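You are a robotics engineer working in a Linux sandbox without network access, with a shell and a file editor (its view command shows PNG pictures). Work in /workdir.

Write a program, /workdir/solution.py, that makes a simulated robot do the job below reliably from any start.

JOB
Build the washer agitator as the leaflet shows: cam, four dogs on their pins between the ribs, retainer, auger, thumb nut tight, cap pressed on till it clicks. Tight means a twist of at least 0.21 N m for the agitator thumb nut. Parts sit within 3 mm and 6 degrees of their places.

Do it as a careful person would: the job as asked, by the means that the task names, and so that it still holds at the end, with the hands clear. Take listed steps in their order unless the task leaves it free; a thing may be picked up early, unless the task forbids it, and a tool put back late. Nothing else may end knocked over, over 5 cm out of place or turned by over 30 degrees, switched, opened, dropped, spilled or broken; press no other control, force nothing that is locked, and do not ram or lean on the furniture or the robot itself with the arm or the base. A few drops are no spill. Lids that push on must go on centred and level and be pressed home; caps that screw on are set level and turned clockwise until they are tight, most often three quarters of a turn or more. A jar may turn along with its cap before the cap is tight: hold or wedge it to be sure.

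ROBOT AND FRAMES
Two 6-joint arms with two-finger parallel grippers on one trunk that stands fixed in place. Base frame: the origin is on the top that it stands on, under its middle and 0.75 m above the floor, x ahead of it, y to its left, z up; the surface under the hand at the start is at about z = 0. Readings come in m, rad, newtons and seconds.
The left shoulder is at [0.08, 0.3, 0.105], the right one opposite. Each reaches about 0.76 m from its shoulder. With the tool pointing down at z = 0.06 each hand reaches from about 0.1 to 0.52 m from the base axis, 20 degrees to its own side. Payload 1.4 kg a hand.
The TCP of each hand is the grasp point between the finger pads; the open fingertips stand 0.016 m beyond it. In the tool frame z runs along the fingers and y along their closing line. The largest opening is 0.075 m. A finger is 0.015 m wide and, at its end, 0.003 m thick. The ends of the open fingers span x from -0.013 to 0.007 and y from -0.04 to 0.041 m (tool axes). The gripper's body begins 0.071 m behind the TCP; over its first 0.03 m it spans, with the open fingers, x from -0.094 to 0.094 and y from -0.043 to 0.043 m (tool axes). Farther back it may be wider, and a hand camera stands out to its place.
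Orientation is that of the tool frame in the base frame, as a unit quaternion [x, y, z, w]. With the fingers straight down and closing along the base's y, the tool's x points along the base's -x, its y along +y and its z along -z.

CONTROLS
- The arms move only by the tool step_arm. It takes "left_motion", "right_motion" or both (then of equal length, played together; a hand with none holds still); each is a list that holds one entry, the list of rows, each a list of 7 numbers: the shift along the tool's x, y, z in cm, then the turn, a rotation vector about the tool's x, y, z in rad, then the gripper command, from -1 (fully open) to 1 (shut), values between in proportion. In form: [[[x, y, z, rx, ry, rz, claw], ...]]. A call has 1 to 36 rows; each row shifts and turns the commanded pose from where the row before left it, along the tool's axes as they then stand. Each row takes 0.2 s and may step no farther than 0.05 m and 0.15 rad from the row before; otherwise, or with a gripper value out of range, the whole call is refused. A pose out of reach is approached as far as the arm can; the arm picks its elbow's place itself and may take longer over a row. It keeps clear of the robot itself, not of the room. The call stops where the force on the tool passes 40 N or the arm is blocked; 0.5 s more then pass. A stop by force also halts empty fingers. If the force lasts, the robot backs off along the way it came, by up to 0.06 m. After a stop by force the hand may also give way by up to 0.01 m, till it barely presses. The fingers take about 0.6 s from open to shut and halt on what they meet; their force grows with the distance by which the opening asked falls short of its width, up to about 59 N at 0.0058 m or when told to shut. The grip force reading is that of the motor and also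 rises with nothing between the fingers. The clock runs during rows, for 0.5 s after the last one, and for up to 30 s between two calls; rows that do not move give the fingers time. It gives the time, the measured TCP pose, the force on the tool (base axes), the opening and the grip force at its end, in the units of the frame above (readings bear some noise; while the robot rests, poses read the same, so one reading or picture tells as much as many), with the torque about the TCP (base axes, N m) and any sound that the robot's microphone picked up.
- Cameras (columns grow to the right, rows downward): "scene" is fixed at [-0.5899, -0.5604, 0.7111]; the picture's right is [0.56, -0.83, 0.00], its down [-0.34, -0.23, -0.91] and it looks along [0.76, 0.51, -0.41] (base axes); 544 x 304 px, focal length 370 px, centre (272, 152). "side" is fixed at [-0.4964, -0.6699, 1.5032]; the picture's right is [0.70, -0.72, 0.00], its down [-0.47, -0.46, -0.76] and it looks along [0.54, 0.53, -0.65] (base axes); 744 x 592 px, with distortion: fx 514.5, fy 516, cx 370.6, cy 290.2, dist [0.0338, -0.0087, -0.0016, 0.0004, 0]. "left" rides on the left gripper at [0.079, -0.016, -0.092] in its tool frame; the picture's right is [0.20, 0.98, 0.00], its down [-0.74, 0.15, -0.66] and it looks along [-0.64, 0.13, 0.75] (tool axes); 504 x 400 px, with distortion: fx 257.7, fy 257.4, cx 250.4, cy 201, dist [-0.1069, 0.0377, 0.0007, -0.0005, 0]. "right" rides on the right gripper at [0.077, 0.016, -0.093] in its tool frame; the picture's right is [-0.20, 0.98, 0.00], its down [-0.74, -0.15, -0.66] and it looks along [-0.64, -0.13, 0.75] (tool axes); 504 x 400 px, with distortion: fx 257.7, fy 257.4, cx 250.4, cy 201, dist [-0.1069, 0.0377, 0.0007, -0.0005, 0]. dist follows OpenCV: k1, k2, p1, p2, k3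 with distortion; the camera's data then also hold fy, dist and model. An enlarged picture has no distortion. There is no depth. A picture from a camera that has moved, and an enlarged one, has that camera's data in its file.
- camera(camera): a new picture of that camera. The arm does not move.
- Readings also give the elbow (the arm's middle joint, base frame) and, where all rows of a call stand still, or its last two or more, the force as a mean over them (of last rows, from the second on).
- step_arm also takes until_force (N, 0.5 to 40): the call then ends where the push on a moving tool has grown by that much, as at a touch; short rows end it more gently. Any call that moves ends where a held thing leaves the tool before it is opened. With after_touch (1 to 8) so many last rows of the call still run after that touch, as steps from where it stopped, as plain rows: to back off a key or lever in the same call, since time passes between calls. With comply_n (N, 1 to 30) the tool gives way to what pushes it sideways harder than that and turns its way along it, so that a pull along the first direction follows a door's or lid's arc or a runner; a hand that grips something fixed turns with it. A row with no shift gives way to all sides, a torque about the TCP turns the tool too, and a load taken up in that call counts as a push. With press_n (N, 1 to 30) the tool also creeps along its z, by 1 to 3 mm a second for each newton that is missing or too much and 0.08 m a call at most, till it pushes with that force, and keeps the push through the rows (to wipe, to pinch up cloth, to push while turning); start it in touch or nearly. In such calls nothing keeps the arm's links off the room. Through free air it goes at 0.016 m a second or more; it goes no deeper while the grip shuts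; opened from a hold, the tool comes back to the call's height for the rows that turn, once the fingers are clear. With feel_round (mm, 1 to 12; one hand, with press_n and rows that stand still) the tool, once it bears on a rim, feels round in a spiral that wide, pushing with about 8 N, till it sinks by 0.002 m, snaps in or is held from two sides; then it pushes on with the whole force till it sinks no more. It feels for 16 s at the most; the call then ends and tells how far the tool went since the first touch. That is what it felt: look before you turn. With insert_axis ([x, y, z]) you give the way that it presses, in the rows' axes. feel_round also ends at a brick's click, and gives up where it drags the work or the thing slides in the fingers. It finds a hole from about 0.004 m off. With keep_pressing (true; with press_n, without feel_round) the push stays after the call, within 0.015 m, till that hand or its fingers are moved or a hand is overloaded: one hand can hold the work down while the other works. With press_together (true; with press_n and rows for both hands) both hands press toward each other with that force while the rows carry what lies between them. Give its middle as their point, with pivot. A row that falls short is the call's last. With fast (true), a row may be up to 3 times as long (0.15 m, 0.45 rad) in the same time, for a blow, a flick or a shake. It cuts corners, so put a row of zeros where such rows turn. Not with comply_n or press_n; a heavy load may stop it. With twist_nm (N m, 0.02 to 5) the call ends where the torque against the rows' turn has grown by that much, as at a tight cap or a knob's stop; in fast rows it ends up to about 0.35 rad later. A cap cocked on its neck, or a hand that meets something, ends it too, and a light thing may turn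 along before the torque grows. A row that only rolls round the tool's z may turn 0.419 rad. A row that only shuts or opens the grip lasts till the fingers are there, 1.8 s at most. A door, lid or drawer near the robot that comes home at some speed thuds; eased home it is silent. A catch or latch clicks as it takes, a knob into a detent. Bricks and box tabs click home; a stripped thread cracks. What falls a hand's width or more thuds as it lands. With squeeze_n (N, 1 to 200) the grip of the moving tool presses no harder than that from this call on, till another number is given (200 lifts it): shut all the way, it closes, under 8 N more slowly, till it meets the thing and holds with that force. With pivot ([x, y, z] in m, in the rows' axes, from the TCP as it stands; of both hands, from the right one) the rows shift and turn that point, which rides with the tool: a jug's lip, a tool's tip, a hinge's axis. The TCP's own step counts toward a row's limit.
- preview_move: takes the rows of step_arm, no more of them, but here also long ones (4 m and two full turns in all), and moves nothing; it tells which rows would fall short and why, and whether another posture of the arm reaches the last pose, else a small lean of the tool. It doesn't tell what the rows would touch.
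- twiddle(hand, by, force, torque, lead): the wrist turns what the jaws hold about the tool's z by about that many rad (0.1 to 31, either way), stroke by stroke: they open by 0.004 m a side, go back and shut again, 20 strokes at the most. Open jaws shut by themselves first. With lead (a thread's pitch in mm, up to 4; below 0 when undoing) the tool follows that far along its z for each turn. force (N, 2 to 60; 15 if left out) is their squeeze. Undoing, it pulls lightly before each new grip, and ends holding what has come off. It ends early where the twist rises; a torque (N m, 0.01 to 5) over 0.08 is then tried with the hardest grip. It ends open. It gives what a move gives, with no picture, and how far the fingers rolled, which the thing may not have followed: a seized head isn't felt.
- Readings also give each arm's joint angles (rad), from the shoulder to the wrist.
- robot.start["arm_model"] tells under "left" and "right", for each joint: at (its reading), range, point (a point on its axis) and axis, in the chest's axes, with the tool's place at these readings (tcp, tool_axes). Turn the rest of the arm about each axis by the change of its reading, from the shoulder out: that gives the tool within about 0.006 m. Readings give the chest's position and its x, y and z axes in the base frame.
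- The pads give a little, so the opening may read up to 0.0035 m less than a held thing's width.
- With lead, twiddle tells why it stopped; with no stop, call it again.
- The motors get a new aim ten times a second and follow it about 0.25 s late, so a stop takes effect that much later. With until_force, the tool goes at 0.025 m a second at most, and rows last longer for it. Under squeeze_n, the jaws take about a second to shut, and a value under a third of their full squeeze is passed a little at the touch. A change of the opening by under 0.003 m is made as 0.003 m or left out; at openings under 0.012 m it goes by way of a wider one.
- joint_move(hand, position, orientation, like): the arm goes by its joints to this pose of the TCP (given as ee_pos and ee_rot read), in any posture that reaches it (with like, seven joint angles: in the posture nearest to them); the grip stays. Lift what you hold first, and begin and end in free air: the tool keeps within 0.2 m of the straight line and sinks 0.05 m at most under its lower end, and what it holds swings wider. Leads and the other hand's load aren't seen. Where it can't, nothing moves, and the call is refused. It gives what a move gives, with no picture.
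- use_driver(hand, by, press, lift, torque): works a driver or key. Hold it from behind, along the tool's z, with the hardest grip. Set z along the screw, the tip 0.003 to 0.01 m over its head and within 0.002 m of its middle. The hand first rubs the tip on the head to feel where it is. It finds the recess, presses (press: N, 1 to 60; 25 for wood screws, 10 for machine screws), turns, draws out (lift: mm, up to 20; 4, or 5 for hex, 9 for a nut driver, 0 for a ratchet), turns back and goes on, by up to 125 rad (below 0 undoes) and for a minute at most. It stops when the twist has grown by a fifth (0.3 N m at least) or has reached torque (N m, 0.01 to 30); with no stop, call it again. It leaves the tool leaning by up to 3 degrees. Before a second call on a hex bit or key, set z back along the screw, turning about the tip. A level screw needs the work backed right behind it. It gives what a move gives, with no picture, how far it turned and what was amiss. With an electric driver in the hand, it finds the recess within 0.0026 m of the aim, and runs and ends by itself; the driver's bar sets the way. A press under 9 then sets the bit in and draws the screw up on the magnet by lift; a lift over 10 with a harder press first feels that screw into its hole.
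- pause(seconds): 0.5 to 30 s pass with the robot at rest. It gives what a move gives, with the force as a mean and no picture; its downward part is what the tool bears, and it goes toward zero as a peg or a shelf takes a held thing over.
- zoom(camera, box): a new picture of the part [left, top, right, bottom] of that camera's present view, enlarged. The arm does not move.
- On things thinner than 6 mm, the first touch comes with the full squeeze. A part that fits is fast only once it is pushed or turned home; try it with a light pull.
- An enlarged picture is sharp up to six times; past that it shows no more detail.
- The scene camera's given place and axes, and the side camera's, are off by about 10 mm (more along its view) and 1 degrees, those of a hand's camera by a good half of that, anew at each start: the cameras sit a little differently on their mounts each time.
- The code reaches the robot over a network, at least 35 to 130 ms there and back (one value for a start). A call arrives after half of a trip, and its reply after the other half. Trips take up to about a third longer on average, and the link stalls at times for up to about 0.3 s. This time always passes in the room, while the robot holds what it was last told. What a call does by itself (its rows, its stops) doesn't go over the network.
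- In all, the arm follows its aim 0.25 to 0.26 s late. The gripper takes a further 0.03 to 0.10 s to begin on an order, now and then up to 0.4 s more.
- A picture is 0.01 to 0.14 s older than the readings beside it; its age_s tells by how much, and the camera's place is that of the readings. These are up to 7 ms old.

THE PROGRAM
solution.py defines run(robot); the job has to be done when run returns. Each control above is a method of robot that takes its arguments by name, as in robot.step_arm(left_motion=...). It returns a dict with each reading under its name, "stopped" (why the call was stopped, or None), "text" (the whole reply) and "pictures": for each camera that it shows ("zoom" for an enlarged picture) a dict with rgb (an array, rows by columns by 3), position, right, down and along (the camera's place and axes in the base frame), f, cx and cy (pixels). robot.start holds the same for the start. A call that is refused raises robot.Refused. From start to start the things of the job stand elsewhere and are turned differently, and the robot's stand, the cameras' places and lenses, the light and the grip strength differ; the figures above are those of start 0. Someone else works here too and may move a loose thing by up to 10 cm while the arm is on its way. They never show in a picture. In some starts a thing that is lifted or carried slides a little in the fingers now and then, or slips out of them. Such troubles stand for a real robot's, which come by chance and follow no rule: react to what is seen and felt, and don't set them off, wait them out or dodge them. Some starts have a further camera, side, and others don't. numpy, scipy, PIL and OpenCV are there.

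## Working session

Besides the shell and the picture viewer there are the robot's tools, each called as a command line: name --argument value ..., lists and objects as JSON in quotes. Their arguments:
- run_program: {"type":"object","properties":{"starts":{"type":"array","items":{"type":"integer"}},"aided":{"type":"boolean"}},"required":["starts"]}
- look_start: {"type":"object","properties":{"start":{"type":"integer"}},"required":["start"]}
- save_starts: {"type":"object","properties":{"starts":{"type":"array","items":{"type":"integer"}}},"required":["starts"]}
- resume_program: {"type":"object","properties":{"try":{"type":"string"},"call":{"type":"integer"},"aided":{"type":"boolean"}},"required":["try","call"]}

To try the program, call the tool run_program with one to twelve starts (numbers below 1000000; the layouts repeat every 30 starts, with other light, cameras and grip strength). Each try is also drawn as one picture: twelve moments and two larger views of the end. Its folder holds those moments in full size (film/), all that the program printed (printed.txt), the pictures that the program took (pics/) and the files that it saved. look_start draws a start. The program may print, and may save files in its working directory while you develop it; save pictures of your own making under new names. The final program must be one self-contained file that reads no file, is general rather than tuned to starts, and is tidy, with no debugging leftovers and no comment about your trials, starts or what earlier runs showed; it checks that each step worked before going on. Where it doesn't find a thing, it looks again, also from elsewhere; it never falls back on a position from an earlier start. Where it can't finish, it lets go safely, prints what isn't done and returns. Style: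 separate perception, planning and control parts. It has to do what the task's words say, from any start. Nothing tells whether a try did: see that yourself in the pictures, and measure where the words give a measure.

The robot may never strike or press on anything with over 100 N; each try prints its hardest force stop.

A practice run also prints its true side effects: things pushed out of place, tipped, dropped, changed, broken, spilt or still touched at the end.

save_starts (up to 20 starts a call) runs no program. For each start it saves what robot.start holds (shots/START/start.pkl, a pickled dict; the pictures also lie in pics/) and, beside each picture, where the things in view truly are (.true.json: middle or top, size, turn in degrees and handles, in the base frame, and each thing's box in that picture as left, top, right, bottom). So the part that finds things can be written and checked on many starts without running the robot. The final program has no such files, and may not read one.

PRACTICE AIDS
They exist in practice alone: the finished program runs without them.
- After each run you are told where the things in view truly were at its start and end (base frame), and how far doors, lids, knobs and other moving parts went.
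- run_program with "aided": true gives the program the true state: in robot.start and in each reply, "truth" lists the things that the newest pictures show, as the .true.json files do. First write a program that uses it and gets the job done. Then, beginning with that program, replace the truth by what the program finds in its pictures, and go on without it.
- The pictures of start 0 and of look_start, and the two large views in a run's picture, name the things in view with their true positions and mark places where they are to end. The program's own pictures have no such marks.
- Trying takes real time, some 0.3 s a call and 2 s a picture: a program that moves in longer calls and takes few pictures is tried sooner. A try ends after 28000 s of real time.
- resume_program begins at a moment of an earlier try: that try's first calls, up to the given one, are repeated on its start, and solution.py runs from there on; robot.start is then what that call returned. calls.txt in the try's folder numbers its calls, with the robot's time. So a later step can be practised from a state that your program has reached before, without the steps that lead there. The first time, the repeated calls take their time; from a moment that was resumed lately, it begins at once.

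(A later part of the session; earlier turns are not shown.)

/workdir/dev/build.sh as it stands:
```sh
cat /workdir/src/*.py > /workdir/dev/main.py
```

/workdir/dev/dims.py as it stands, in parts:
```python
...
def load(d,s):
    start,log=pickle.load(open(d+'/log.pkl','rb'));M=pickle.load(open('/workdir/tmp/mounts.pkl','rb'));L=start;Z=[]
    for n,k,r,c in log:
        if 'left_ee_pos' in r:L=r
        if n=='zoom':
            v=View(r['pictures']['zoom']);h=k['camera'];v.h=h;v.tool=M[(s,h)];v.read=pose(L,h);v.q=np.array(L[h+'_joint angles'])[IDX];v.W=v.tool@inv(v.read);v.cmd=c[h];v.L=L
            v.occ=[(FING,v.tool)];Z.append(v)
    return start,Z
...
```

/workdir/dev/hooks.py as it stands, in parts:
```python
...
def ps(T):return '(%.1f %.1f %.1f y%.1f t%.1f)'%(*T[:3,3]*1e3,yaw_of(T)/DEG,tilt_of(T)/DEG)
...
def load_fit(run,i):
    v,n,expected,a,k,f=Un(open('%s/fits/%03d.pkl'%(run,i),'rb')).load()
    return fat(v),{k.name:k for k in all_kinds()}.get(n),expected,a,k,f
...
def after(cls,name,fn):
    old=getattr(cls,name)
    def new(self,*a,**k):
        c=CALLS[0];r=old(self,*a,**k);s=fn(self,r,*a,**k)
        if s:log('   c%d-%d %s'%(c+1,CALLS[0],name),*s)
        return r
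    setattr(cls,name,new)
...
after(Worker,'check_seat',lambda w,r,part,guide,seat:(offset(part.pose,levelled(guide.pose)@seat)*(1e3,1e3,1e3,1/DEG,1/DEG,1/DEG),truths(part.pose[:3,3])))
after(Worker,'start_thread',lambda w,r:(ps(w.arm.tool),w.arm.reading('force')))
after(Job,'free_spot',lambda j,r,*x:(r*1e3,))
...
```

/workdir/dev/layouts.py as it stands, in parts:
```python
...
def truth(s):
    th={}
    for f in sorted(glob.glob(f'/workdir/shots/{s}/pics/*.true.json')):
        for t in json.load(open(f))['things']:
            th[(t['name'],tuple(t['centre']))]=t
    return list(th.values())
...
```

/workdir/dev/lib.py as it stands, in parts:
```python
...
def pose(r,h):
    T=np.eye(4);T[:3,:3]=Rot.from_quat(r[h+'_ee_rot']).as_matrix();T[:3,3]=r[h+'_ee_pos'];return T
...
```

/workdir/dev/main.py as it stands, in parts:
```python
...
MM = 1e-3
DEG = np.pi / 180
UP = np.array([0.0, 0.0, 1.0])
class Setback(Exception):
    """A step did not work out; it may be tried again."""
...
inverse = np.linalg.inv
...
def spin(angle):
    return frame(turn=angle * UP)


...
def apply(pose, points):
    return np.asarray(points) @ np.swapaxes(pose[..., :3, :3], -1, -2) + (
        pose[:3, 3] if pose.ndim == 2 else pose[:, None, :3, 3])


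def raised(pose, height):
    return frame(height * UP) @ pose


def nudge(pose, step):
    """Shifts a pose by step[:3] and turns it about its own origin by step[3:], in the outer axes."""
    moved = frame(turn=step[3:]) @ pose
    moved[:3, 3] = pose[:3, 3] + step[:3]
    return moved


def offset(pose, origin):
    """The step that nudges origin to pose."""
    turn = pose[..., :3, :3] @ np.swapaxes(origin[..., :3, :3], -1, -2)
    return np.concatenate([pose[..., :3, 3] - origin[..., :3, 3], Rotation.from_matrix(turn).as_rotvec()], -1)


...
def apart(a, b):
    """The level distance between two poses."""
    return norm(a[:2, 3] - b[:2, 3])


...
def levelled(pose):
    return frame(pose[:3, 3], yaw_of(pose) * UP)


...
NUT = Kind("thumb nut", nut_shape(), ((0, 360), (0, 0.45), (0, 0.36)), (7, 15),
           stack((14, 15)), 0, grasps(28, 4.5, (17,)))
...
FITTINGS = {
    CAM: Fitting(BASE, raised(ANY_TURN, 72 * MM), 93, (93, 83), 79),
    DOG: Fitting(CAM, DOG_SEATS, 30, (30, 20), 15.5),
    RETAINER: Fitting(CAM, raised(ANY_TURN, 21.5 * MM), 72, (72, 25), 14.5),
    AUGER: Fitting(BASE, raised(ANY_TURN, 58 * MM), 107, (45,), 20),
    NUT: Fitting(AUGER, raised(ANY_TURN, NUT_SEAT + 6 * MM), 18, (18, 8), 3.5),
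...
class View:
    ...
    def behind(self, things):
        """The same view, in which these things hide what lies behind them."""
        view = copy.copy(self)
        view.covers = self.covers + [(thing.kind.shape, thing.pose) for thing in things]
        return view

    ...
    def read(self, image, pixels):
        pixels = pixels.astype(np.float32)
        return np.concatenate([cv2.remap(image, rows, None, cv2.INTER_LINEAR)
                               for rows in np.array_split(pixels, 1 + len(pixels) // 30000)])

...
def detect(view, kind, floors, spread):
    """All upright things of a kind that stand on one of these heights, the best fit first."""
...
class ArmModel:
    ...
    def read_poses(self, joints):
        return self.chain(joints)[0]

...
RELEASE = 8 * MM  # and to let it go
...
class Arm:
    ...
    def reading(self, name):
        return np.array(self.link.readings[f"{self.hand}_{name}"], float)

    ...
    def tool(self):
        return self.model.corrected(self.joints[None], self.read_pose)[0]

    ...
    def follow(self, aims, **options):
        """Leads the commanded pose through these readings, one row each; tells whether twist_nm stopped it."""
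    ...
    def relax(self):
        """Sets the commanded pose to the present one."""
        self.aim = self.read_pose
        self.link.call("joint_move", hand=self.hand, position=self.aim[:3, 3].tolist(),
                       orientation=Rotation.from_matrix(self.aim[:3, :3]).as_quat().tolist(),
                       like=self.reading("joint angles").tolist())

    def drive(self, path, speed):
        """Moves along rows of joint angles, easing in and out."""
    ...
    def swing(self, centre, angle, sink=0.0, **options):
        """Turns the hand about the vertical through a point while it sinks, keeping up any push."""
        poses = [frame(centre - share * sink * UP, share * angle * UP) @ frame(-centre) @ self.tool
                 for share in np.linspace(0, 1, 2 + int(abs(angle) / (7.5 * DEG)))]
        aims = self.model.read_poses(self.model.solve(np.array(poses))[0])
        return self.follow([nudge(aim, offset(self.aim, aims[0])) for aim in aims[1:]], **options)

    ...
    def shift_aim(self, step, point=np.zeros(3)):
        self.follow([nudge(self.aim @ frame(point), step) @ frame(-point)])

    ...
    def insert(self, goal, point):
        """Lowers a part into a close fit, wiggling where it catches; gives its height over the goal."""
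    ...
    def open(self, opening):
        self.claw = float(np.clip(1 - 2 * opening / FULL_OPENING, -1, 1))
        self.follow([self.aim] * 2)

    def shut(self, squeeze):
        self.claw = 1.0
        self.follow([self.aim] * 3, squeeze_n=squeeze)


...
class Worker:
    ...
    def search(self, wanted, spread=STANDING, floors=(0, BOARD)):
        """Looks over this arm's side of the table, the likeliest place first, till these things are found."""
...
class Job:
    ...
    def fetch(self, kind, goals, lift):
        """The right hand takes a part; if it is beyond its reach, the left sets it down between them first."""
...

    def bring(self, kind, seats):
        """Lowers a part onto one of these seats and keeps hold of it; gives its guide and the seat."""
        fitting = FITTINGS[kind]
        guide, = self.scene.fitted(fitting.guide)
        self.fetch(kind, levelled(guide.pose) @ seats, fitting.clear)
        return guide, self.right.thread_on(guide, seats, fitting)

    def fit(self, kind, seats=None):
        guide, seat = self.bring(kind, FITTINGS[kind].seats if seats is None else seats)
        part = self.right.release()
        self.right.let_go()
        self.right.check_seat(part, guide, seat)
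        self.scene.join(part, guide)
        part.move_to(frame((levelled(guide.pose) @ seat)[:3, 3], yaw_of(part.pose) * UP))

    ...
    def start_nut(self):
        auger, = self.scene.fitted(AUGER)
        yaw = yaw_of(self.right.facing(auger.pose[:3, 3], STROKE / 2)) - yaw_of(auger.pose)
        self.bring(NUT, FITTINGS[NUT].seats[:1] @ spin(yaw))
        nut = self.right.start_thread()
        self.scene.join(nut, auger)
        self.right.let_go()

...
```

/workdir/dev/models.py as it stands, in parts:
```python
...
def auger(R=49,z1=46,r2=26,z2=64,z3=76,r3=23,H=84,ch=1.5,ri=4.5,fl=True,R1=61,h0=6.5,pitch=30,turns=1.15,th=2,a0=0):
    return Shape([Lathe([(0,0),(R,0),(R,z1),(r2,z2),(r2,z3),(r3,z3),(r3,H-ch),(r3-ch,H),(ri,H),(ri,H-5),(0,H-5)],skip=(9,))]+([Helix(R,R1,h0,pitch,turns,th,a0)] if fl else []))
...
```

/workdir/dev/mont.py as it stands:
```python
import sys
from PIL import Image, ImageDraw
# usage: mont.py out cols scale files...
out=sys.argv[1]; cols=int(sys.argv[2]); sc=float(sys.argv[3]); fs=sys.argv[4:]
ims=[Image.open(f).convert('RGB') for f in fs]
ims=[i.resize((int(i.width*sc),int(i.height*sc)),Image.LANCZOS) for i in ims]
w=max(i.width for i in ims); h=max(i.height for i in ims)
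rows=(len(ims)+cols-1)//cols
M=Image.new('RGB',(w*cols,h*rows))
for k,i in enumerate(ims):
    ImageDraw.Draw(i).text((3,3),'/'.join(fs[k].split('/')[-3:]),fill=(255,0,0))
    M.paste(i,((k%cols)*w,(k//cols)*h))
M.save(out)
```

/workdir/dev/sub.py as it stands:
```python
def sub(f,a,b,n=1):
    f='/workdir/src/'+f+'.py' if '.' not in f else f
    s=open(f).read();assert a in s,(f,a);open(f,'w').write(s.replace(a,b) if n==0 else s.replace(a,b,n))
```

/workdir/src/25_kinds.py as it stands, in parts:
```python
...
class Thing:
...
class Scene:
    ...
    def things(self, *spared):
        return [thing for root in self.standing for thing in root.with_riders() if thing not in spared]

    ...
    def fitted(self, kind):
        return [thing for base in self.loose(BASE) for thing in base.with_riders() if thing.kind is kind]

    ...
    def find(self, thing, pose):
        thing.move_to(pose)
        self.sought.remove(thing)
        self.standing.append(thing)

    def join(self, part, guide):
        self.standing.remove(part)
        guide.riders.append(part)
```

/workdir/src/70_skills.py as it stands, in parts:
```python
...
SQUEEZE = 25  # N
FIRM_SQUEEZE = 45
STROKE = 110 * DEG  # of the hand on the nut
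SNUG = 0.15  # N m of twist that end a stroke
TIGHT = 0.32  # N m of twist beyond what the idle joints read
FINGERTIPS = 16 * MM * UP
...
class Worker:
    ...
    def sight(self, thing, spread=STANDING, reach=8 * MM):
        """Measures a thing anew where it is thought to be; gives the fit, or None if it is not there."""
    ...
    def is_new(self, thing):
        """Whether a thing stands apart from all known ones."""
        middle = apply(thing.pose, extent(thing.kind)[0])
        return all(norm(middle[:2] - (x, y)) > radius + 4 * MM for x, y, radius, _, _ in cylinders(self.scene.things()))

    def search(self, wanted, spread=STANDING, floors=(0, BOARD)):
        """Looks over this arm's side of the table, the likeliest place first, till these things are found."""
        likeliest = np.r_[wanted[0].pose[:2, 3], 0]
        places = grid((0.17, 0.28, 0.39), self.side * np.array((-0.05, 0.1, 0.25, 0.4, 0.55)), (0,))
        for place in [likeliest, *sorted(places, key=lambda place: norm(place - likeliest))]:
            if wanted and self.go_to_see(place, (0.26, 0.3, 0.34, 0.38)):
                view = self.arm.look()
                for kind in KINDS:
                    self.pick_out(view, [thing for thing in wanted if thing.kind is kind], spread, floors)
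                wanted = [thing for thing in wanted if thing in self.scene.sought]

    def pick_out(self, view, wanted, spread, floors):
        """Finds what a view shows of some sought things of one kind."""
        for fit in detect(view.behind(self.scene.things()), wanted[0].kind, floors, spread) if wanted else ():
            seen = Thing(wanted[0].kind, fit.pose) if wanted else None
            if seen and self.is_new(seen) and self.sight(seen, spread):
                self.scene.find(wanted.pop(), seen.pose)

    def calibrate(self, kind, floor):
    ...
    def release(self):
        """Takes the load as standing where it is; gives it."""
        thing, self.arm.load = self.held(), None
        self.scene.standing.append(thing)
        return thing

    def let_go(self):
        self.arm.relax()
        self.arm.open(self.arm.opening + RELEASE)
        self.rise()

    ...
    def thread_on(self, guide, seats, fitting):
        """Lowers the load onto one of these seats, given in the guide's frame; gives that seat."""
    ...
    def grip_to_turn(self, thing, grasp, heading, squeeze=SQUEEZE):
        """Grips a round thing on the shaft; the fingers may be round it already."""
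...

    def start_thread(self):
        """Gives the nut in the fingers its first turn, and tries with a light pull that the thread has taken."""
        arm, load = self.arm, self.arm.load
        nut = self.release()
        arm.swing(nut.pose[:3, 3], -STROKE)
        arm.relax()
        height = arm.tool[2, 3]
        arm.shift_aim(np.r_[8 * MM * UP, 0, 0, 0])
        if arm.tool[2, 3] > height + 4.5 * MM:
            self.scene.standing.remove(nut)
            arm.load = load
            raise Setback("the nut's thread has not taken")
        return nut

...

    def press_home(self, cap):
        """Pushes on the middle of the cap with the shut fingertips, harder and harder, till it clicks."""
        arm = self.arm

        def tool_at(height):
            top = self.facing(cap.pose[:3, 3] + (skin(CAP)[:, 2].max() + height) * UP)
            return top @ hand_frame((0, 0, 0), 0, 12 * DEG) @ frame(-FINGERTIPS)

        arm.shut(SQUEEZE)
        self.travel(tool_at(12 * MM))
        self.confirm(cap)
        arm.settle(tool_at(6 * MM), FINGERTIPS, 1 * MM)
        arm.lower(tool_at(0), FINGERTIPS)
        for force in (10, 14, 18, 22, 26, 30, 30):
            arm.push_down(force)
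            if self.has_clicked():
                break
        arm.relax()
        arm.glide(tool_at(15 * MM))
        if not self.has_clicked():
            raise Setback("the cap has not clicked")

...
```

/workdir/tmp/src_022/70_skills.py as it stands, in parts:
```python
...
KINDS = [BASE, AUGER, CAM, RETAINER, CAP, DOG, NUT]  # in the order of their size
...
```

```bash
cd /workdir && ls runs/024_start0 | grep -v state_ ; python3 - <<'E'
import re
for l in open('runs/024_start0/truth.txt'):
    c=int(l.split()[0][1:])
    if 570<=c<=582 or 619<=c<=640 or 755<=c<=835 or c>866 and c<886:
        m=re.search(r'thumb nut (\[.*?\]) y(\S+) t([^;\s]+)',l); b=re.search(r'base (\[.*?\]) y(\S+)',l); a=re.search(r'auger (\[.*?\]) y(\S+)',l)
        print(c,m.groups() if m else None,b.groups() if b else None,a.groups() if a else None)
E
sed -n 755,800p runs/024_start0/calls.txt | cut -c1-160 | head -5; grep -n 'swing' runs/024_start0/log.txt | awk -F'T ' '{print $2}' | head -40 | tr '\n' ' '
```

```text
calls.txt
film
film.png
fits
log.txt
pics
printed.txt
solution.py
truth.txt
570 ('[ 233 -100  166]', '58.0', '0') ('[ 231 -101   76]', '102.0') ('[ 232 -100  100]', '41.0')
571 ('[ 232 -100  162]', '57.0', '1') ('[ 231 -101   76]', '102.0') ('[ 232 -100  100]', '41.0')
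572 ('[231 -99 162]', '57.0', '1') ('[ 231 -101   76]', '102.0') ('[ 232 -100  100]', '41.0')
573 ('[231 -99 162]', '57.0', '1') ('[ 231 -101   76]', '102.0') ('[ 232 -100  100]', '41.0')
574 ('[231 -99 162]', '57.0', '1') ('[ 231 -101   76]', '102.0') ('[ 232 -100  100]', '41.0')
575 ('[ 230 -100  160]', '57.0', '1') ('[ 231 -101   76]', '102.0') ('[ 232 -100  100]', '41.0')
576 ('[ 231 -102  158]', '72.0', '6') ('[ 231 -101   76]', '102.0') ('[ 232 -101  100]', '41.0')
577 ('[ 231 -102  158]', '72.0', '6') ('[ 231 -101   76]', '102.0') ('[ 232 -101  100]', '41.0')
578 ('[ 231 -102  158]', '72.0', '6') ('[ 231 -101   76]', '102.0') ('[ 232 -101  100]', '41.0')
579 ('[ 231 -101  158]', '-37.0', '6') ('[ 231 -101   76]', '102.0') ('[ 232 -101  100]', '41.0')
580 ('[ 231 -101  158]', '-37.0', '6') ('[ 231 -101   76]', '102.0') ('[ 232 -101  100]', '41.0')
581 ('[ 231 -101  165]', '-37.0', '6') ('[ 231 -101   76]', '102.0') ('[ 232 -101  100]', '41.0')
582 ('[ 231 -101  165]', '-37.0', '6') ('[ 231 -101   76]', '102.0') ('[ 232 -101  100]', '41.0')
619 ('[231 -99 164]', '-75.0', '0') ('[ 231 -101   76]', '102.0') ('[ 232 -101  100]', '41.0')
620 ('[231 -99 164]', '-75.0', '0') ('[ 231 -101   76]', '102.0') ('[ 232 -101  100]', '41.0')
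621 ('[232 -99 163]', '-74.0', '0') ('[ 231 -101   76]', '102.0') ('[ 232 -101  100]', '41.0')
622 ('[231 -99 162]', '-74.0', '0') ('[ 231 -101   76]', '102.0') ('[ 232 -101  100]', '41.0')
623 ('[ 231 -101  158]', '-65.0', '6') ('[ 231 -101   76]', '102.0') ('[ 232 -101  100]', '41.0')
624 ('[ 231 -101  158]', '-65.0', '5') ('[ 231 -101   76]', '102.0') ('[ 232 -101  100]', '41.0')
625 ('[ 231 -101  158]', '-65.0', '5') ('[ 231 -101   76]', '102.0') ('[ 232 -101  100]', '41.0')
626 ('[ 231 -101  158]', '-65.0', '6') ('[ 231 -101   76]', '102.0') ('[ 232 -101  100]', '41.0')
627 ('[ 231 -101  157]', '-173.0', '0') ('[ 231 -101   76]', '102.0') ('[ 232 -101  100]', '41.0')
628 ('[ 231 -101  157]', '-173.0', '0') ('[ 231 -101   76]', '102.0') ('[ 232 -101  100]', '41.0')
629 ('[ 231 -101  157]', '-173.0', '0') ('[ 231 -101   76]', '102.0') ('[ 232 -101  100]', '41.0')
630 ('[ 231 -101  157]', '-173.0', '0') ('[ 231 -101   76]', '102.0') ('[ 232 -101  100]', '41.0')
631 ('[ 231 -101  157]', '-173.0', '0') ('[ 231 -101   76]', '102.0') ('[ 232 -101  100]', '41.0')
632 ('[ 231 -101  157]', '-173.0', '0') ('[ 231 -101   76]', '102.0') ('[ 232 -101  100]', '41.0')
633 ('[ 231 -101  157]', '-173.0', '0') ('[ 231 -101   76]', '102.0') ('[ 232 -101  100]', '41.0')
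634 ('[ 231 -101  157]', '-173.0', '0') ('[ 231 -101   76]', '102.0') ('[ 232 -101  100]', '41.0')
635 ('[ 231 -101  157]', '-173.0', '0') ('[ 231 -101   76]', '102.0') ('[ 232 -101  100]', '41.0')
636 ('[ 231 -101  157]', '-173.0', '0') ('[ 231 -101   76]', '102.0') ('[ 232 -101  100]', '41.0')
637 ('[ 231 -101  157]', '-173.0', '0') ('[ 231 -101   76]', '102.0') ('[ 232 -101  100]', '41.0')
638 ('[ 231 -101  157]', '-173.0', '0') ('[ 231 -101   76]', '102.0') ('[ 232 -101  100]', '41.0')
639 ('[ 231 -101  157]', '-174.0', '0') ('[ 231 -101   76]', '102.0') ('[ 232 -101  100]', '41.0')
640 ('[ 231 -101  156]', '76.0', '0') ('[ 231 -101   76]', '102.0') ('[ 232 -101  100]', '41.0')
755 ('[ 231 -101  151]', '-16.0', '0') ('[ 231 -101   76]', '102.0') ('[ 232 -101  100]', '41.0')
756 ('[ 231 -101  151]', '-16.0', '0') ('[ 231 -101   76]', '102.0') ('[ 232 -101  100]', '41.0')
757 ('[ 231 -101  151]', '-16.0', '0') ('[ 231 -101   76]', '102.0') ('[ 232 -101  100]', '41.0')
758 ('[ 231 -101  151]', '-125.0', '0') ('[ 231 -101   76]', '102.0') ('[ 232 -101  100]', '41.0')
759 ('[ 231 -101  151]', '-125.0', '0') ('[ 231 -101   76]', '102.0') ('[ 232 -101  100]', '41.0')
760 ('[ 231 -101  151]', '-125.0', '0') ('[ 231 -101   76]', '102.0') ('[ 232 -101  100]', '41.0')
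761 ('[ 231 -101  151]', '-125.0', '0') ('[ 231 -101   76]', '102.0') ('[ 232 -101  100]', '41.0')
762 ('[ 231 -101  151]', '-125.0', '0') ('[ 231 -101   76]', '102.0') ('[ 232 -101  100]', '41.0')
763 ('[ 231 -101  151]', '-125.0', '0') ('[ 231 -101   76]', '102.0') ('[ 232 -101  100]', '41.0')
764 ('[ 231 -101  151]', '-125.0', '0') ('[ 231 -101   76]', '102.0') ('[ 232 -101  100]', '41.0')
765 ('[ 231 -101  150]', '126.0', '0') ('[ 231 -101   76]', '102.0') ('[ 232 -101  100]', '41.0')
766 ('[ 231 -101  150]', '125.0', '0') ('[ 231 -101   76]', '102.0') ('[ 232 -101  100]', '41.0')
767 ('[ 231 -101  150]', '125.0', '0') ('[ 231 -101   76]', '102.0') ('[ 232 -101  100]', '41.0')
768 ('[ 231 -101  150]', '125.0', '0') ('[ 231 -101   76]', '102.0') ('[ 232 -101  100]', '41.0')
769 ('[ 231 -101  150]', '125.0', '0') ('[ 231 -101   76]', '102.0') ('[ 232 -101  100]', '41.0')
770 ('[ 231 -101  150]', '125.0', '0') ('[ 231 -101   76]', '102.0') ('[ 232 -101  100]', '41.0')
771 ('[ 231 -101  150]', '125.0', '0') ('[ 231 -101   76]', '102.0') ('[ 232 -101  100]', '41.0')
772 ('[ 231 -101  150]', '17.0', '0') ('[ 231 -101   76]', '102.0') ('[ 232 -101  100]', '41.0')
773 ('[ 231 -101  150]', '17.0', '0') ('[ 231 -101   76]', '102.0') ('[ 232 -101  100]', '41.0')
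774 ('[ 231 -101  150]', '17.0', '0') ('[ 231 -101   76]', '102.0') ('[ 232 -101  100]', '41.0')
775 ('[ 231 -101  150]', '17.0', '0') ('[ 231 -101   76]', '102.0') ('[ 232 -101  100]', '41.0')
776 ('[ 231 -101  150]', '17.0', '0') ('[ 231 -101   76]', '102.0') ('[ 232 -101  100]', '41.0')
777 ('[ 231 -101  150]', '17.0', '0') ('[ 231 -101   76]', '102.0') ('[ 232 -101  100]', '41.0')
778 ('[ 231 -101  150]', '17.0', '0') ('[ 231 -101   76]', '102.0') ('[ 232 -101  100]', '41.0')
779 ('[ 231 -101  150]', '17.0', '0') ('[ 231 -101   76]', '102.0') ('[ 232 -101  100]', '41.0')
780 ('[ 231 -101  150]', '-64.0', '0') ('[ 231 -101   76]', '102.0') ('[ 232 -101  100]', '41.0')
781 ('[ 231 -101  150]', '-64.0', '0') ('[ 231 -101   76]', '102.0') ('[ 232 -101  100]', '41.0')
782 ('[ 231 -101  150]', '-66.0', '0') ('[ 231 -101   76]', '102.0') ('[ 232 -101  100]', '41.0')
783 ('[ 231 -101  150]', '-66.0', '0') ('[ 231 -101   76]', '102.0') ('[ 232 -101  100]', '41.0')
784 ('[ 231 -101  150]', '-67.0', '0') ('[ 231 -101   76]', '102.0') ('[ 232 -101  100]', '41.0')
785 ('[ 231 -101  150]', '-67.0', '0') ('[ 231 -101   76]', '102.0') ('[ 232 -101  100]', '41.0')
786 ('[ 231 -101  150]', '-69.0', '0') ('[ 231 -101   76]', '102.0') ('[ 232 -101  100]', '41.0')
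787 ('[ 231 -101  150]', '-70.0', '0') ('[ 231 -101   76]', '102.0') ('[ 232 -101  100]', '41.0')
788 ('[ 231 -101  150]', '-71.0', '0') ('[ 231 -101   76]', '102.0') ('[ 232 -101  100]', '41.0')
789 ('[ 231 -101  150]', '-71.0', '0') ('[ 231 -101   76]', '102.0') ('[ 232 -101  100]', '41.0')
790 ('[ 231 -101  150]', '-71.0', '0') ('[ 231 -101   76]', '102.0') ('[ 232 -101  100]', '41.0')
791 ('[ 231 -101  150]', '-71.0', '0') ('[ 231 -101   76]', '102.0') ('[ 232 -101  100]', '41.0')
792 ('[ 231 -101  150]', '-71.0', '0') ('[ 231 -101   76]', '102.0') ('[ 232 -101  100]', '41.0')
793 ('[ 231 -101  150]', '-71.0', '0') ('[ 231 -101   76]', '102.0') ('[ 232 -101  100]', '41.0')
794 ('[ 231 -101  150]', '-71.0', '0') ('[ 231 -101   76]', '102.0') ('[ 232 -101  100]', '41.0')
795 ('[ 231 -101  150]', '-68.0', '0') ('[ 231 -101   76]', '102.0') ('[ 232 -101  100]', '41.0')
796 ('[ 231 -101  150]', '-68.0', '0') ('[ 231 -101   76]', '102.0') ('[ 232 -101  100]', '41.0')
797 ('[ 231 -101  150]', '-69.0', '0') ('[ 231 -101   76]', '102.0') ('[ 232 -101  100]', '41.0')
798 ('[ 231 -101  150]', '-70.0', '0') ('[ 231 -101   76]', '102.0') ('[ 232 -101  100]', '41.0')
799 ('[ 231 -101  150]', '-71.0', '0') ('[ 231 -101   76]', '102.0') ('[ 232 -101  100]', '41.0')
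800 ('[ 231 -101  150]', '-71.0', '0') ('[ 231 -101   76]', '102.0') ('[ 232 -101  100]', '41.0')
801 ('[ 231 -101  150]', '-73.0', '0') ('[ 231 -101   76]', '102.0') ('[ 232 -101  100]', '41.0')
802 ('[ 231 -101  150]', '-74.0', '0') ('[ 231 -101   76]', '102.0') ('[ 232 -101  100]', '41.0')
803 ('[ 231 -101  150]', '-75.0', '0') ('[ 231 -101   76]', '102.0') ('[ 232 -101  100]', '41.0')
804 ('[ 231 -101  150]', '-75.0', '0') ('[ 231 -101   76]', '102.0') ('[ 232 -101  100]', '41.0')
805 ('[ 231 -101  150]', '-75.0', '0') ('[ 231 -101   76]', '102.0') ('[ 232 -101  100]', '41.0')
806 ('[ 231 -101  150]', '-75.0', '0') ('[ 231 -101   76]', '102.0') ('[ 232 -101  100]', '41.0')
807 ('[ 231 -101  150]', '-75.0', '0') ('[ 231 -101   76]', '102.0') ('[ 232 -101  100]', '41.0')
808 ('[ 231 -101  150]', '-75.0', '0') ('[ 231 -101   76]', '102.0') ('[ 232 -101  100]', '41.0')
809 ('[ 231 -101  150]', '-75.0', '0') ('[ 231 -101   76]', '102.0') ('[ 232 -101  100]', '41.0')
810 ('[ 231 -101  150]', '-72.0', '0') ('[ 231 -101   76]', '102.0') ('[ 232 -101  100]', '41.0')
811 ('[ 231 -101  150]', '-72.0', '0') ('[ 231 -101   76]', '102.0') ('[ 232 -101  100]', '41.0')
812 ('[ 231 -101  150]', '-72.0', '0') ('[ 231 -101   76]', '102.0') ('[ 232 -101  100]', '41.0')
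813 ('[ 231 -101  150]', '-72.0', '0') ('[ 231 -101   76]', '102.0') ('[ 232 -101  100]', '41.0')
814 ('[ 231 -101  150]', '-72.0', '0') ('[ 231 -101   76]', '102.0') ('[ 232 -101  100]', '41.0')
815 ('[ 231 -101  150]', '-72.0', '0') ('[ 231 -101   76]', '102.0') ('[ 232 -101  100]', '41.0')
816 ('[ 231 -101  150]', '-73.0', '0') ('[ 231 -101   76]', '102.0') ('[ 232 -101  100]', '41.0')
817 ('[ 231 -101  150]', '-74.0', '0') ('[ 231 -101   76]', '102.0') ('[ 232 -101  100]', '41.0')
818 ('[ 231 -101  150]', '-75.0', '0') ('[ 231 -101   76]', '102.0') ('[ 232 -101  100]', '41.0')
819 ('[ 231 -101  150]', '-75.0', '0') ('[ 231 -101   76]', '102.0') ('[ 232 -101  100]', '41.0')
820 ('[ 231 -101  150]', '-75.0', '0') ('[ 231 -101   76]', '102.0') ('[ 232 -101  100]', '41.0')
821 ('[ 231 -101  150]', '-75.0', '0') ('[ 231 -101   76]', '102.0') ('[ 232 -101  100]', '41.0')
822 ('[ 231 -101  150]', '-75.0', '0') ('[ 231 -101   76]', '102.0') ('[ 232 -101  100]', '41.0')
823 ('[ 231 -101  150]', '-75.0', '0') ('[ 231 -101   76]', '102.0') ('[ 232 -101  100]', '41.0')
824 ('[ 231 -101  150]', '-75.0', '0') ('[ 231 -101   76]', '102.0') ('[ 232 -101  100]', '41.0')
825 ('[ 231 -101  150]', '-75.0', '0') ('[ 231 -101   76]', '102.0') ('[ 232 -101  100]', '41.0')
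826 ('[ 231 -101  150]', '-71.0', '0') ('[ 231 -101   76]', '102.0') ('[ 232 -101  100]', '41.0')
827 ('[ 231 -101  150]', '-71.0', '0') ('[ 231 -101   76]', '102.0') ('[ 232 -101  100]', '41.0')
828 ('[ 231 -101  150]', '-71.0', '0') ('[ 231 -101   76]', '102.0') ('[ 232 -101  100]', '41.0')
829 ('[ 231 -101  150]', '-71.0', '0') ('[ 231 -101   76]', '102.0') ('[ 232 -101  100]', '41.0')
830 ('[ 231 -101  150]', '-71.0', '0') ('[ 231 -101   76]', '102.0') ('[ 232 -101  100]', '41.0')
831 ('[ 231 -101  150]', '-71.0', '0') ('[ 231 -101   76]', '102.0') ('[ 232 -101  100]', '41.0')
832 ('[ 231 -101  150]', '-72.0', '0') ('[ 231 -101   76]', '102.0') ('[ 232 -101  100]', '41.0')
833 ('[ 231 -101  150]', '-74.0', '0') ('[ 231 -101   76]', '102.0') ('[ 232 -101  100]', '41.0')
834 ('[ 231 -101  150]', '-75.0', '0') ('[ 231 -101   76]', '102.0') ('[ 232 -101  100]', '41.0')
835 ('[ 231 -101  150]', '-75.0', '0') ('[ 231 -101   76]', '102.0') ('[ 232 -101  100]', '41.0')
867 ('[ 231 -101  150]', '-75.0', '0') ('[ 231 -101   76]', '102.0') ('[ 232 -101  100]', '41.0')
868 ('[ 231 -101  150]', '-75.0', '0') ('[ 231 -101   76]', '102.0') ('[ 232 -101  100]', '41.0')
869 ('[ 231 -101  150]', '-75.0', '0') ('[ 231 -101   76]', '102.0') ('[ 232 -101  100]', '41.0')
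870 ('[ 231 -101  150]', '-75.0', '0') ('[ 231 -101   76]', '102.0') ('[ 232 -101  100]', '41.0')
871 ('[ 231 -101  150]', '-71.0', '0') ('[ 231 -101   76]', '102.0') ('[ 232 -101  100]', '41.0')
872 ('[ 231 -101  150]', '-71.0', '0') ('[ 231 -101   76]', '102.0') ('[ 232 -101  100]', '41.0')
873 ('[ 231 -101  150]', '-71.0', '0') ('[ 231 -101   76]', '102.0') ('[ 232 -101  100]', '41.0')
874 ('[ 231 -101  150]', '-71.0', '0') ('[ 231 -101   76]', '102.0') ('[ 232 -101  100]', '41.0')
875 ('[ 231 -101  150]', '-71.0', '0') ('[ 231 -101   76]', '102.0') ('[ 232 -101  100]', '41.0')
876 ('[ 231 -101  150]', '-72.0', '0') ('[ 231 -101   76]', '102.0') ('[ 232 -101  100]', '41.0')
877 ('[ 231 -101  150]', '-73.0', '0') ('[ 231 -101   76]', '102.0') ('[ 232 -101  100]', '41.0')
878 ('[ 231 -101  150]', '-74.0', '0') ('[ 231 -101   76]', '102.0') ('[ 232 -101  100]', '41.0')
879 ('[ 231 -101  150]', '-75.0', '0') ('[ 231 -101   76]', '102.0') ('[ 232 -101  100]', '41.0')
880 ('[ 231 -101  150]', '-75.0', '0') ('[ 231 -101   76]', '102.0') ('[ 232 -101  100]', '41.0')
881 ('[ 231 -101  150]', '-75.0', '0') ('[ 231 -101   76]', '102.0') ('[ 232 -101  100]', '41.0')
882 ('[ 231 -101  150]', '-75.0', '0') ('[ 231 -101   76]', '102.0') ('[ 232 -101  100]', '41.0')
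883 ('[ 231 -101  150]', '-75.0', '0') ('[ 231 -101   76]', '102.0') ('[ 232 -101  100]', '41.0')
884 ('[ 231 -101  150]', '-75.0', '0') ('[ 231 -101   76]', '102.0') ('[ 232 -101  100]', '41.0')
885 ('[ 231 -101  150]', '-75.0', '0') ('[ 231 -101   76]', '102.0') ('[ 232 -101  100]', '41.0')
755 1073.4 s step_arm
756 1074.2 s step_arm
757 1075.7 s step_arm
758 1080.1 s step_arm
759 1081.2 s step_arm
[-13.   1.   6.] op 21.0 [5. 6. 6.] op 26.7 [12. -8.  8.] op 26.9 [-18.   9.   7.] op 26.9 [ 4. -1.  8.] op 26.6 [-13.  -1.   5.] op 27.0 [5. 5. 3.] op 26.6 [ 5. -2.  7.] op 26.9 [ 6. -2.  6.] op 26.6 [-21.   6.   8.] op 26.6 [15. -8.  4.] op 26.7 [ 8. -4.  3.] op 26.5 [-10.   7.   8.] op 27.0 [23. -3.  8.] op 26.6 [-1. 10.  2.] op 26.9 [10.  8.  6.] op 26.7 [11.  9.  7.] op 26.7 [-37.  11.   8.] op 26.7 [-13.   7.   9.] op 26.5 [-27.   8.   3.] op 27.0 [-14.   3.   8.] op 26.6 [ 12.  12. -11.] op 26.7 [15. -1. 11.] op 26.7 [13.  0. 20.] op 26.7 [15.  8. 24.] op 26.7 [ 2. -5. 18.] op 26.5 [11.  3. 26.] op 26.5 [ 7. -1. 28.] op 26.5 [11.  0. 32.] op 26.5 [11.  2. 39.] op 26.5 [ -7.  25. -11.] op 26.7 [-5. 10. 17.] op 26.7 [ 4. 14. 32.] op 26.6 [ 3. -1. 33.] op 26.6 [ 1. 15. 31.] op 26.6 [ 1. 17. 37.] op 26.6 [ 7. 16. 36.] op 26.5 [ 3.  9. 39.] op 26.5 [ 2. 18. 35.] op 26.5 [  6. -11. -17.] op 26.7 
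```

```bash
cd /workdir && cat > /tmp/e1.py <<'E'
import sys;sys.path.insert(0,'/workdir/dev')
from sub import sub
# glide may keep the lag
sub('60_control','''    def drive(self, path, speed):
        """Moves along rows of joint angles, easing in and out."""''','''    def drive(self, path, speed, lead=np.zeros(6)):
        """Moves along rows of joint angles, easing in and out, the commanded pose being ahead by lead."""''')
sub('60_control','''        self.follow(self.model.read_poses(np.transpose([np.interp(at, rows, joint) for joint in path.T])))

    def glide(self, goal, speed=0.06):
        """Moves the tool in a straight line."""''','''        aims = self.model.read_poses(np.transpose([np.interp(at, rows, joint) for joint in path.T]))
        self.follow([nudge(aim, lead) for aim in aims])

    def glide(self, goal, speed=0.06):
        """Moves the tool in a straight line, making up for the present sag if it carries a load."""''')
sub('60_control','''        self.drive(joints, speed)
''','''        self.drive(joints, speed, offset(self.aim, self.read_pose) * bool(self.load))
''')
sub('60_control','leeway=2 * MM','leeway=3 * MM')
sub('60_control','''    def push_down(self''','''    def twist(self):
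        """The torque about the vertical, as a mean over a moment at rest."""
        self.follow([self.aim] * 3)
        return self.reading("torque")[2]

    def push_down(self''')
sub('25_kinds','107, (45,), 20)','107, (46,), 40)')
sub('70_skills','apart(thing.pose, planned) < 8 * MM','apart(thing.pose, planned) < 13 * MM')
sub('70_skills','''            return raised(levelled(guide.pose) @ seat, height) @ inverse(arm.load.pose)
''','''            return raised(levelled(guide.pose @ raised(seat, fitting.mouth)), height - fitting.mouth) @ inverse(arm.load.pose)
''')
sub('70_skills','''                    return seat
        raise''','''                    return seat
                arm.relax()
        raise''')
E
python3 /tmp/e1.py; cat dev/sub.py; sed -n 1,3p runs/024_start0/calls.txt; python3 - <<'E'
import sys;sys.path.insert(0,'/workdir/dev')
from hooks import *
for i in (130,139,141):
    v,k,e,a,kw,f=load_fit('/workdir/runs/024_start0',i)
    print(i,ps(f.pose),apply(f.pose,[0,0,.0933])*1e3, v.camera[:3,3]*1e3)
E
python3 dev/mont.py /tmp/m.jpg 3 1 runs/024_start0/fits/{130,132,141}.jpg
```

```text
def sub(f,a,b,n=1):
    f='/workdir/src/'+f+'.py' if '.' not in f else f
    s=open(f).read();assert a in s,(f,a);open(f,'w').write(s.replace(a,b) if n==0 else s.replace(a,b,n))
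1 0.1 s camera
2 0.6 s camera
3 2.8 s step_arm
130 (234.9 -96.2 58.0 y41.7 t0.3) [235.1 -96.8 151.3] [ 241.5 -209.   260. ]
139 (234.7 -96.2 57.6 y41.0 t0.4) [235.1 -96.7 150.9] [ 239.7 -208.6  260.8]
141 (235.0 -96.9 57.7 y41.2 t0.4) [235.3 -97.4 151. ] [ 242.6 -206.9  249.3]
```

View /tmp/m.jpg

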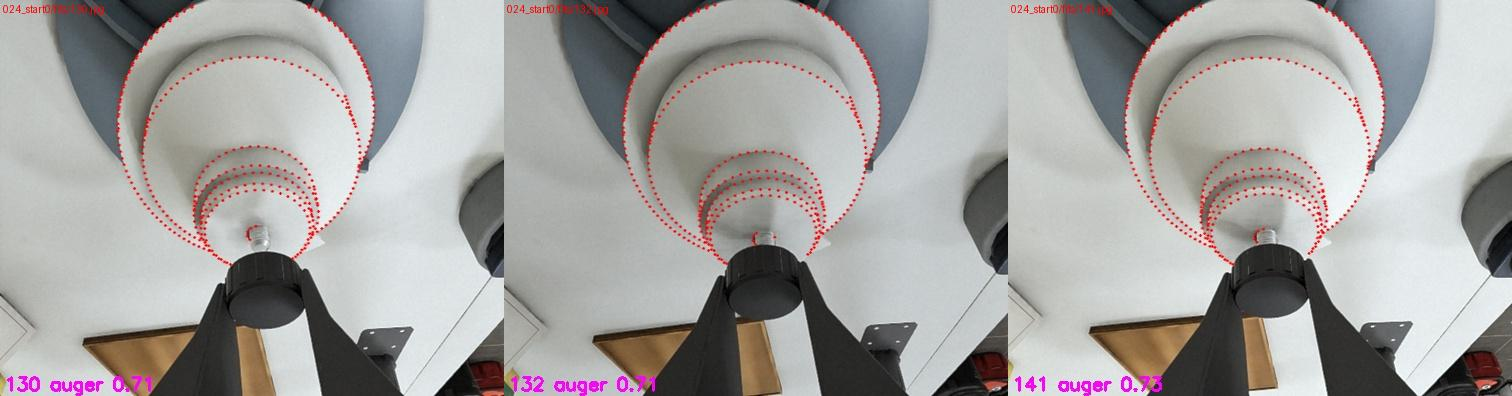

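```bash
cd /workdir && cat > /tmp/e2.py <<'E'
import sys,re;sys.path.insert(0,'/workdir/dev')
from sub import sub
s=open('/workdir/src/70_skills.py').read()
a=s.index('    def start_thread(self):');b=s.index('    def press_home')
s=s[:a]+'''    def start_thread(self, auger, seats):
        """Sets the nut on the shaft and gives it a first turn, till a light pull shows that the thread has taken."""
        arm, load = self.arm, self.arm.load
        arm.shut(FIRM_SQUEEZE)
        for _ in range(4):
            self.thread_on(auger, seats, FITTINGS[NUT])
            nut = self.release()
            arm.swing(nut.pose[:3, 3], -STROKE, 3 * MM)
            arm.relax()
            height = arm.tool[2, 3]
            arm.shift_aim(np.r_[8 * MM * UP, 0, 0, 0])
            if arm.tool[2, 3] < height + 4.5 * MM:
                return nut
            self.scene.standing.remove(nut)
            arm.load = load
        raise Setback("the nut's thread does not take")

    def tighten(self, centre, idle):
        """Creeps on till the twist, less what the idle joints read, shows the nut to be tight."""
        twists = [0.0]
        for _ in range(20):
            self.arm.swing(centre, -2 * DEG)
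            twists.append(self.arm.twist() - idle)
            if np.mean(twists[-2:]) > TIGHT:
                return True
        return False

    def screw_home(self, nut):
        """Turns the nut clockwise, stroke by stroke, till it is tight."""
        arm, (grasp,), idle = self.arm, NUT.grasps, [0.1]
        for _ in range(40):
            self.grip_to_turn(nut, grasp, STROKE / 2, FIRM_SQUEEZE)
            centre, start = nut.pose[:3, 3], arm.tool
            snug = arm.swing(centre, -STROKE, 1.5 * MM, twist_nm=SNUG)
            if not snug:
                idle.append(arm.reading("torque")[2])
            elif self.tighten(centre, np.percentile(idle, 70)):
                self.let_go()
                return
            arm.open(grasp.width + RELEASE)
            arm.relax()
            arm.swing(centre, offset(start, arm.tool)[5])
        raise Setback("the nut does not get tight")

'''+s[b:]
open('/workdir/src/70_skills.py','w').write(s)
sub('70_skills','FIRM_SQUEEZE = 45','FIRM_SQUEEZE = 50')
sub('70_skills','TIGHT = 0.32','TIGHT = 0.3')
sub('70_skills','''    def pick_out(self, view, wanted, spread, floors):
        """Finds what a view shows of some sought things of one kind."""
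        for fit in detect(view.behind(self.scene.things()), wanted[0].kind, floors, spread) if wanted else ():
            seen = Thing(wanted[0].kind, fit.pose) if wanted else None
            if seen and self.is_new(seen) and self.sight(seen, spread):
                self.scene.find(wanted.pop(), seen.pose)
''','''    def pick_out(self, view, kind, wanted, spread, floors):
        """Finds what a view shows of some sought things of one kind."""
        for fit in detect(view.behind(self.scene.things()), kind, floors, spread):
            seen = Thing(kind, fit.pose)
            if wanted and self.is_new(seen) and self.sight(seen, spread):
                self.scene.find(wanted.pop(), seen.pose)
''')
sub('70_skills','''                for kind in KINDS:
                    self.pick_out(view, [thing for thing in wanted if thing.kind is kind], spread, floors)
''','''                for kind in sorted({thing.kind for thing in wanted}, key=KINDS.index):
                    self.pick_out(view, kind, [thing for thing in wanted if thing.kind is kind], spread, floors)
''')
sub('80_job','''    def bring(self, kind, seats):
        """Lowers a part onto one of these seats and keeps hold of it; gives its guide and the seat."""
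        fitting = FITTINGS[kind]
        guide, = self.scene.fitted(fitting.guide)
        self.fetch(kind, levelled(guide.pose) @ seats, fitting.clear)
        return guide, self.right.thread_on(guide, seats, fitting)

    def fit(self, kind, seats=None):
        guide, seat = self.bring(kind, FITTINGS[kind].seats if seats is None else seats)
''','''    def fit(self, kind, seats=None):
        fitting = FITTINGS[kind]
        (guide,), seats = self.scene.fitted(fitting.guide), fitting.seats if seats is None else seats
        self.fetch(kind, levelled(guide.pose) @ seats, fitting.clear)
        seat = self.right.thread_on(guide, seats, fitting)
''')
sub('80_job','''        self.bring(NUT, FITTINGS[NUT].seats[:1] @ spin(yaw))
        nut = self.right.start_thread()
        self.scene.join(nut, auger)
''','''        seats = FITTINGS[NUT].seats[:1] @ spin(yaw)
        self.fetch(NUT, levelled(auger.pose) @ seats, FITTINGS[NUT].clear)
        self.scene.join(self.right.start_thread(auger, seats), auger)
''')
sub('dev/hooks.py','''lambda w,r:(ps(w.arm.tool),w.arm.reading('force')))''','''lambda w,r,*a:(ps(w.arm.tool),w.arm.reading('force')))
after(Arm,'twist',lambda a,r:('%.2f'%r,))''')
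E
python3 /tmp/e2.py; sh dev/build.sh; cat solution.py; python3 -c "
import sys;sys.path.insert(0,'/workdir/dev')
import hooks"
```

```text
import sys; sys.path.insert(0,'/workdir/dev')
from hooks import *
```

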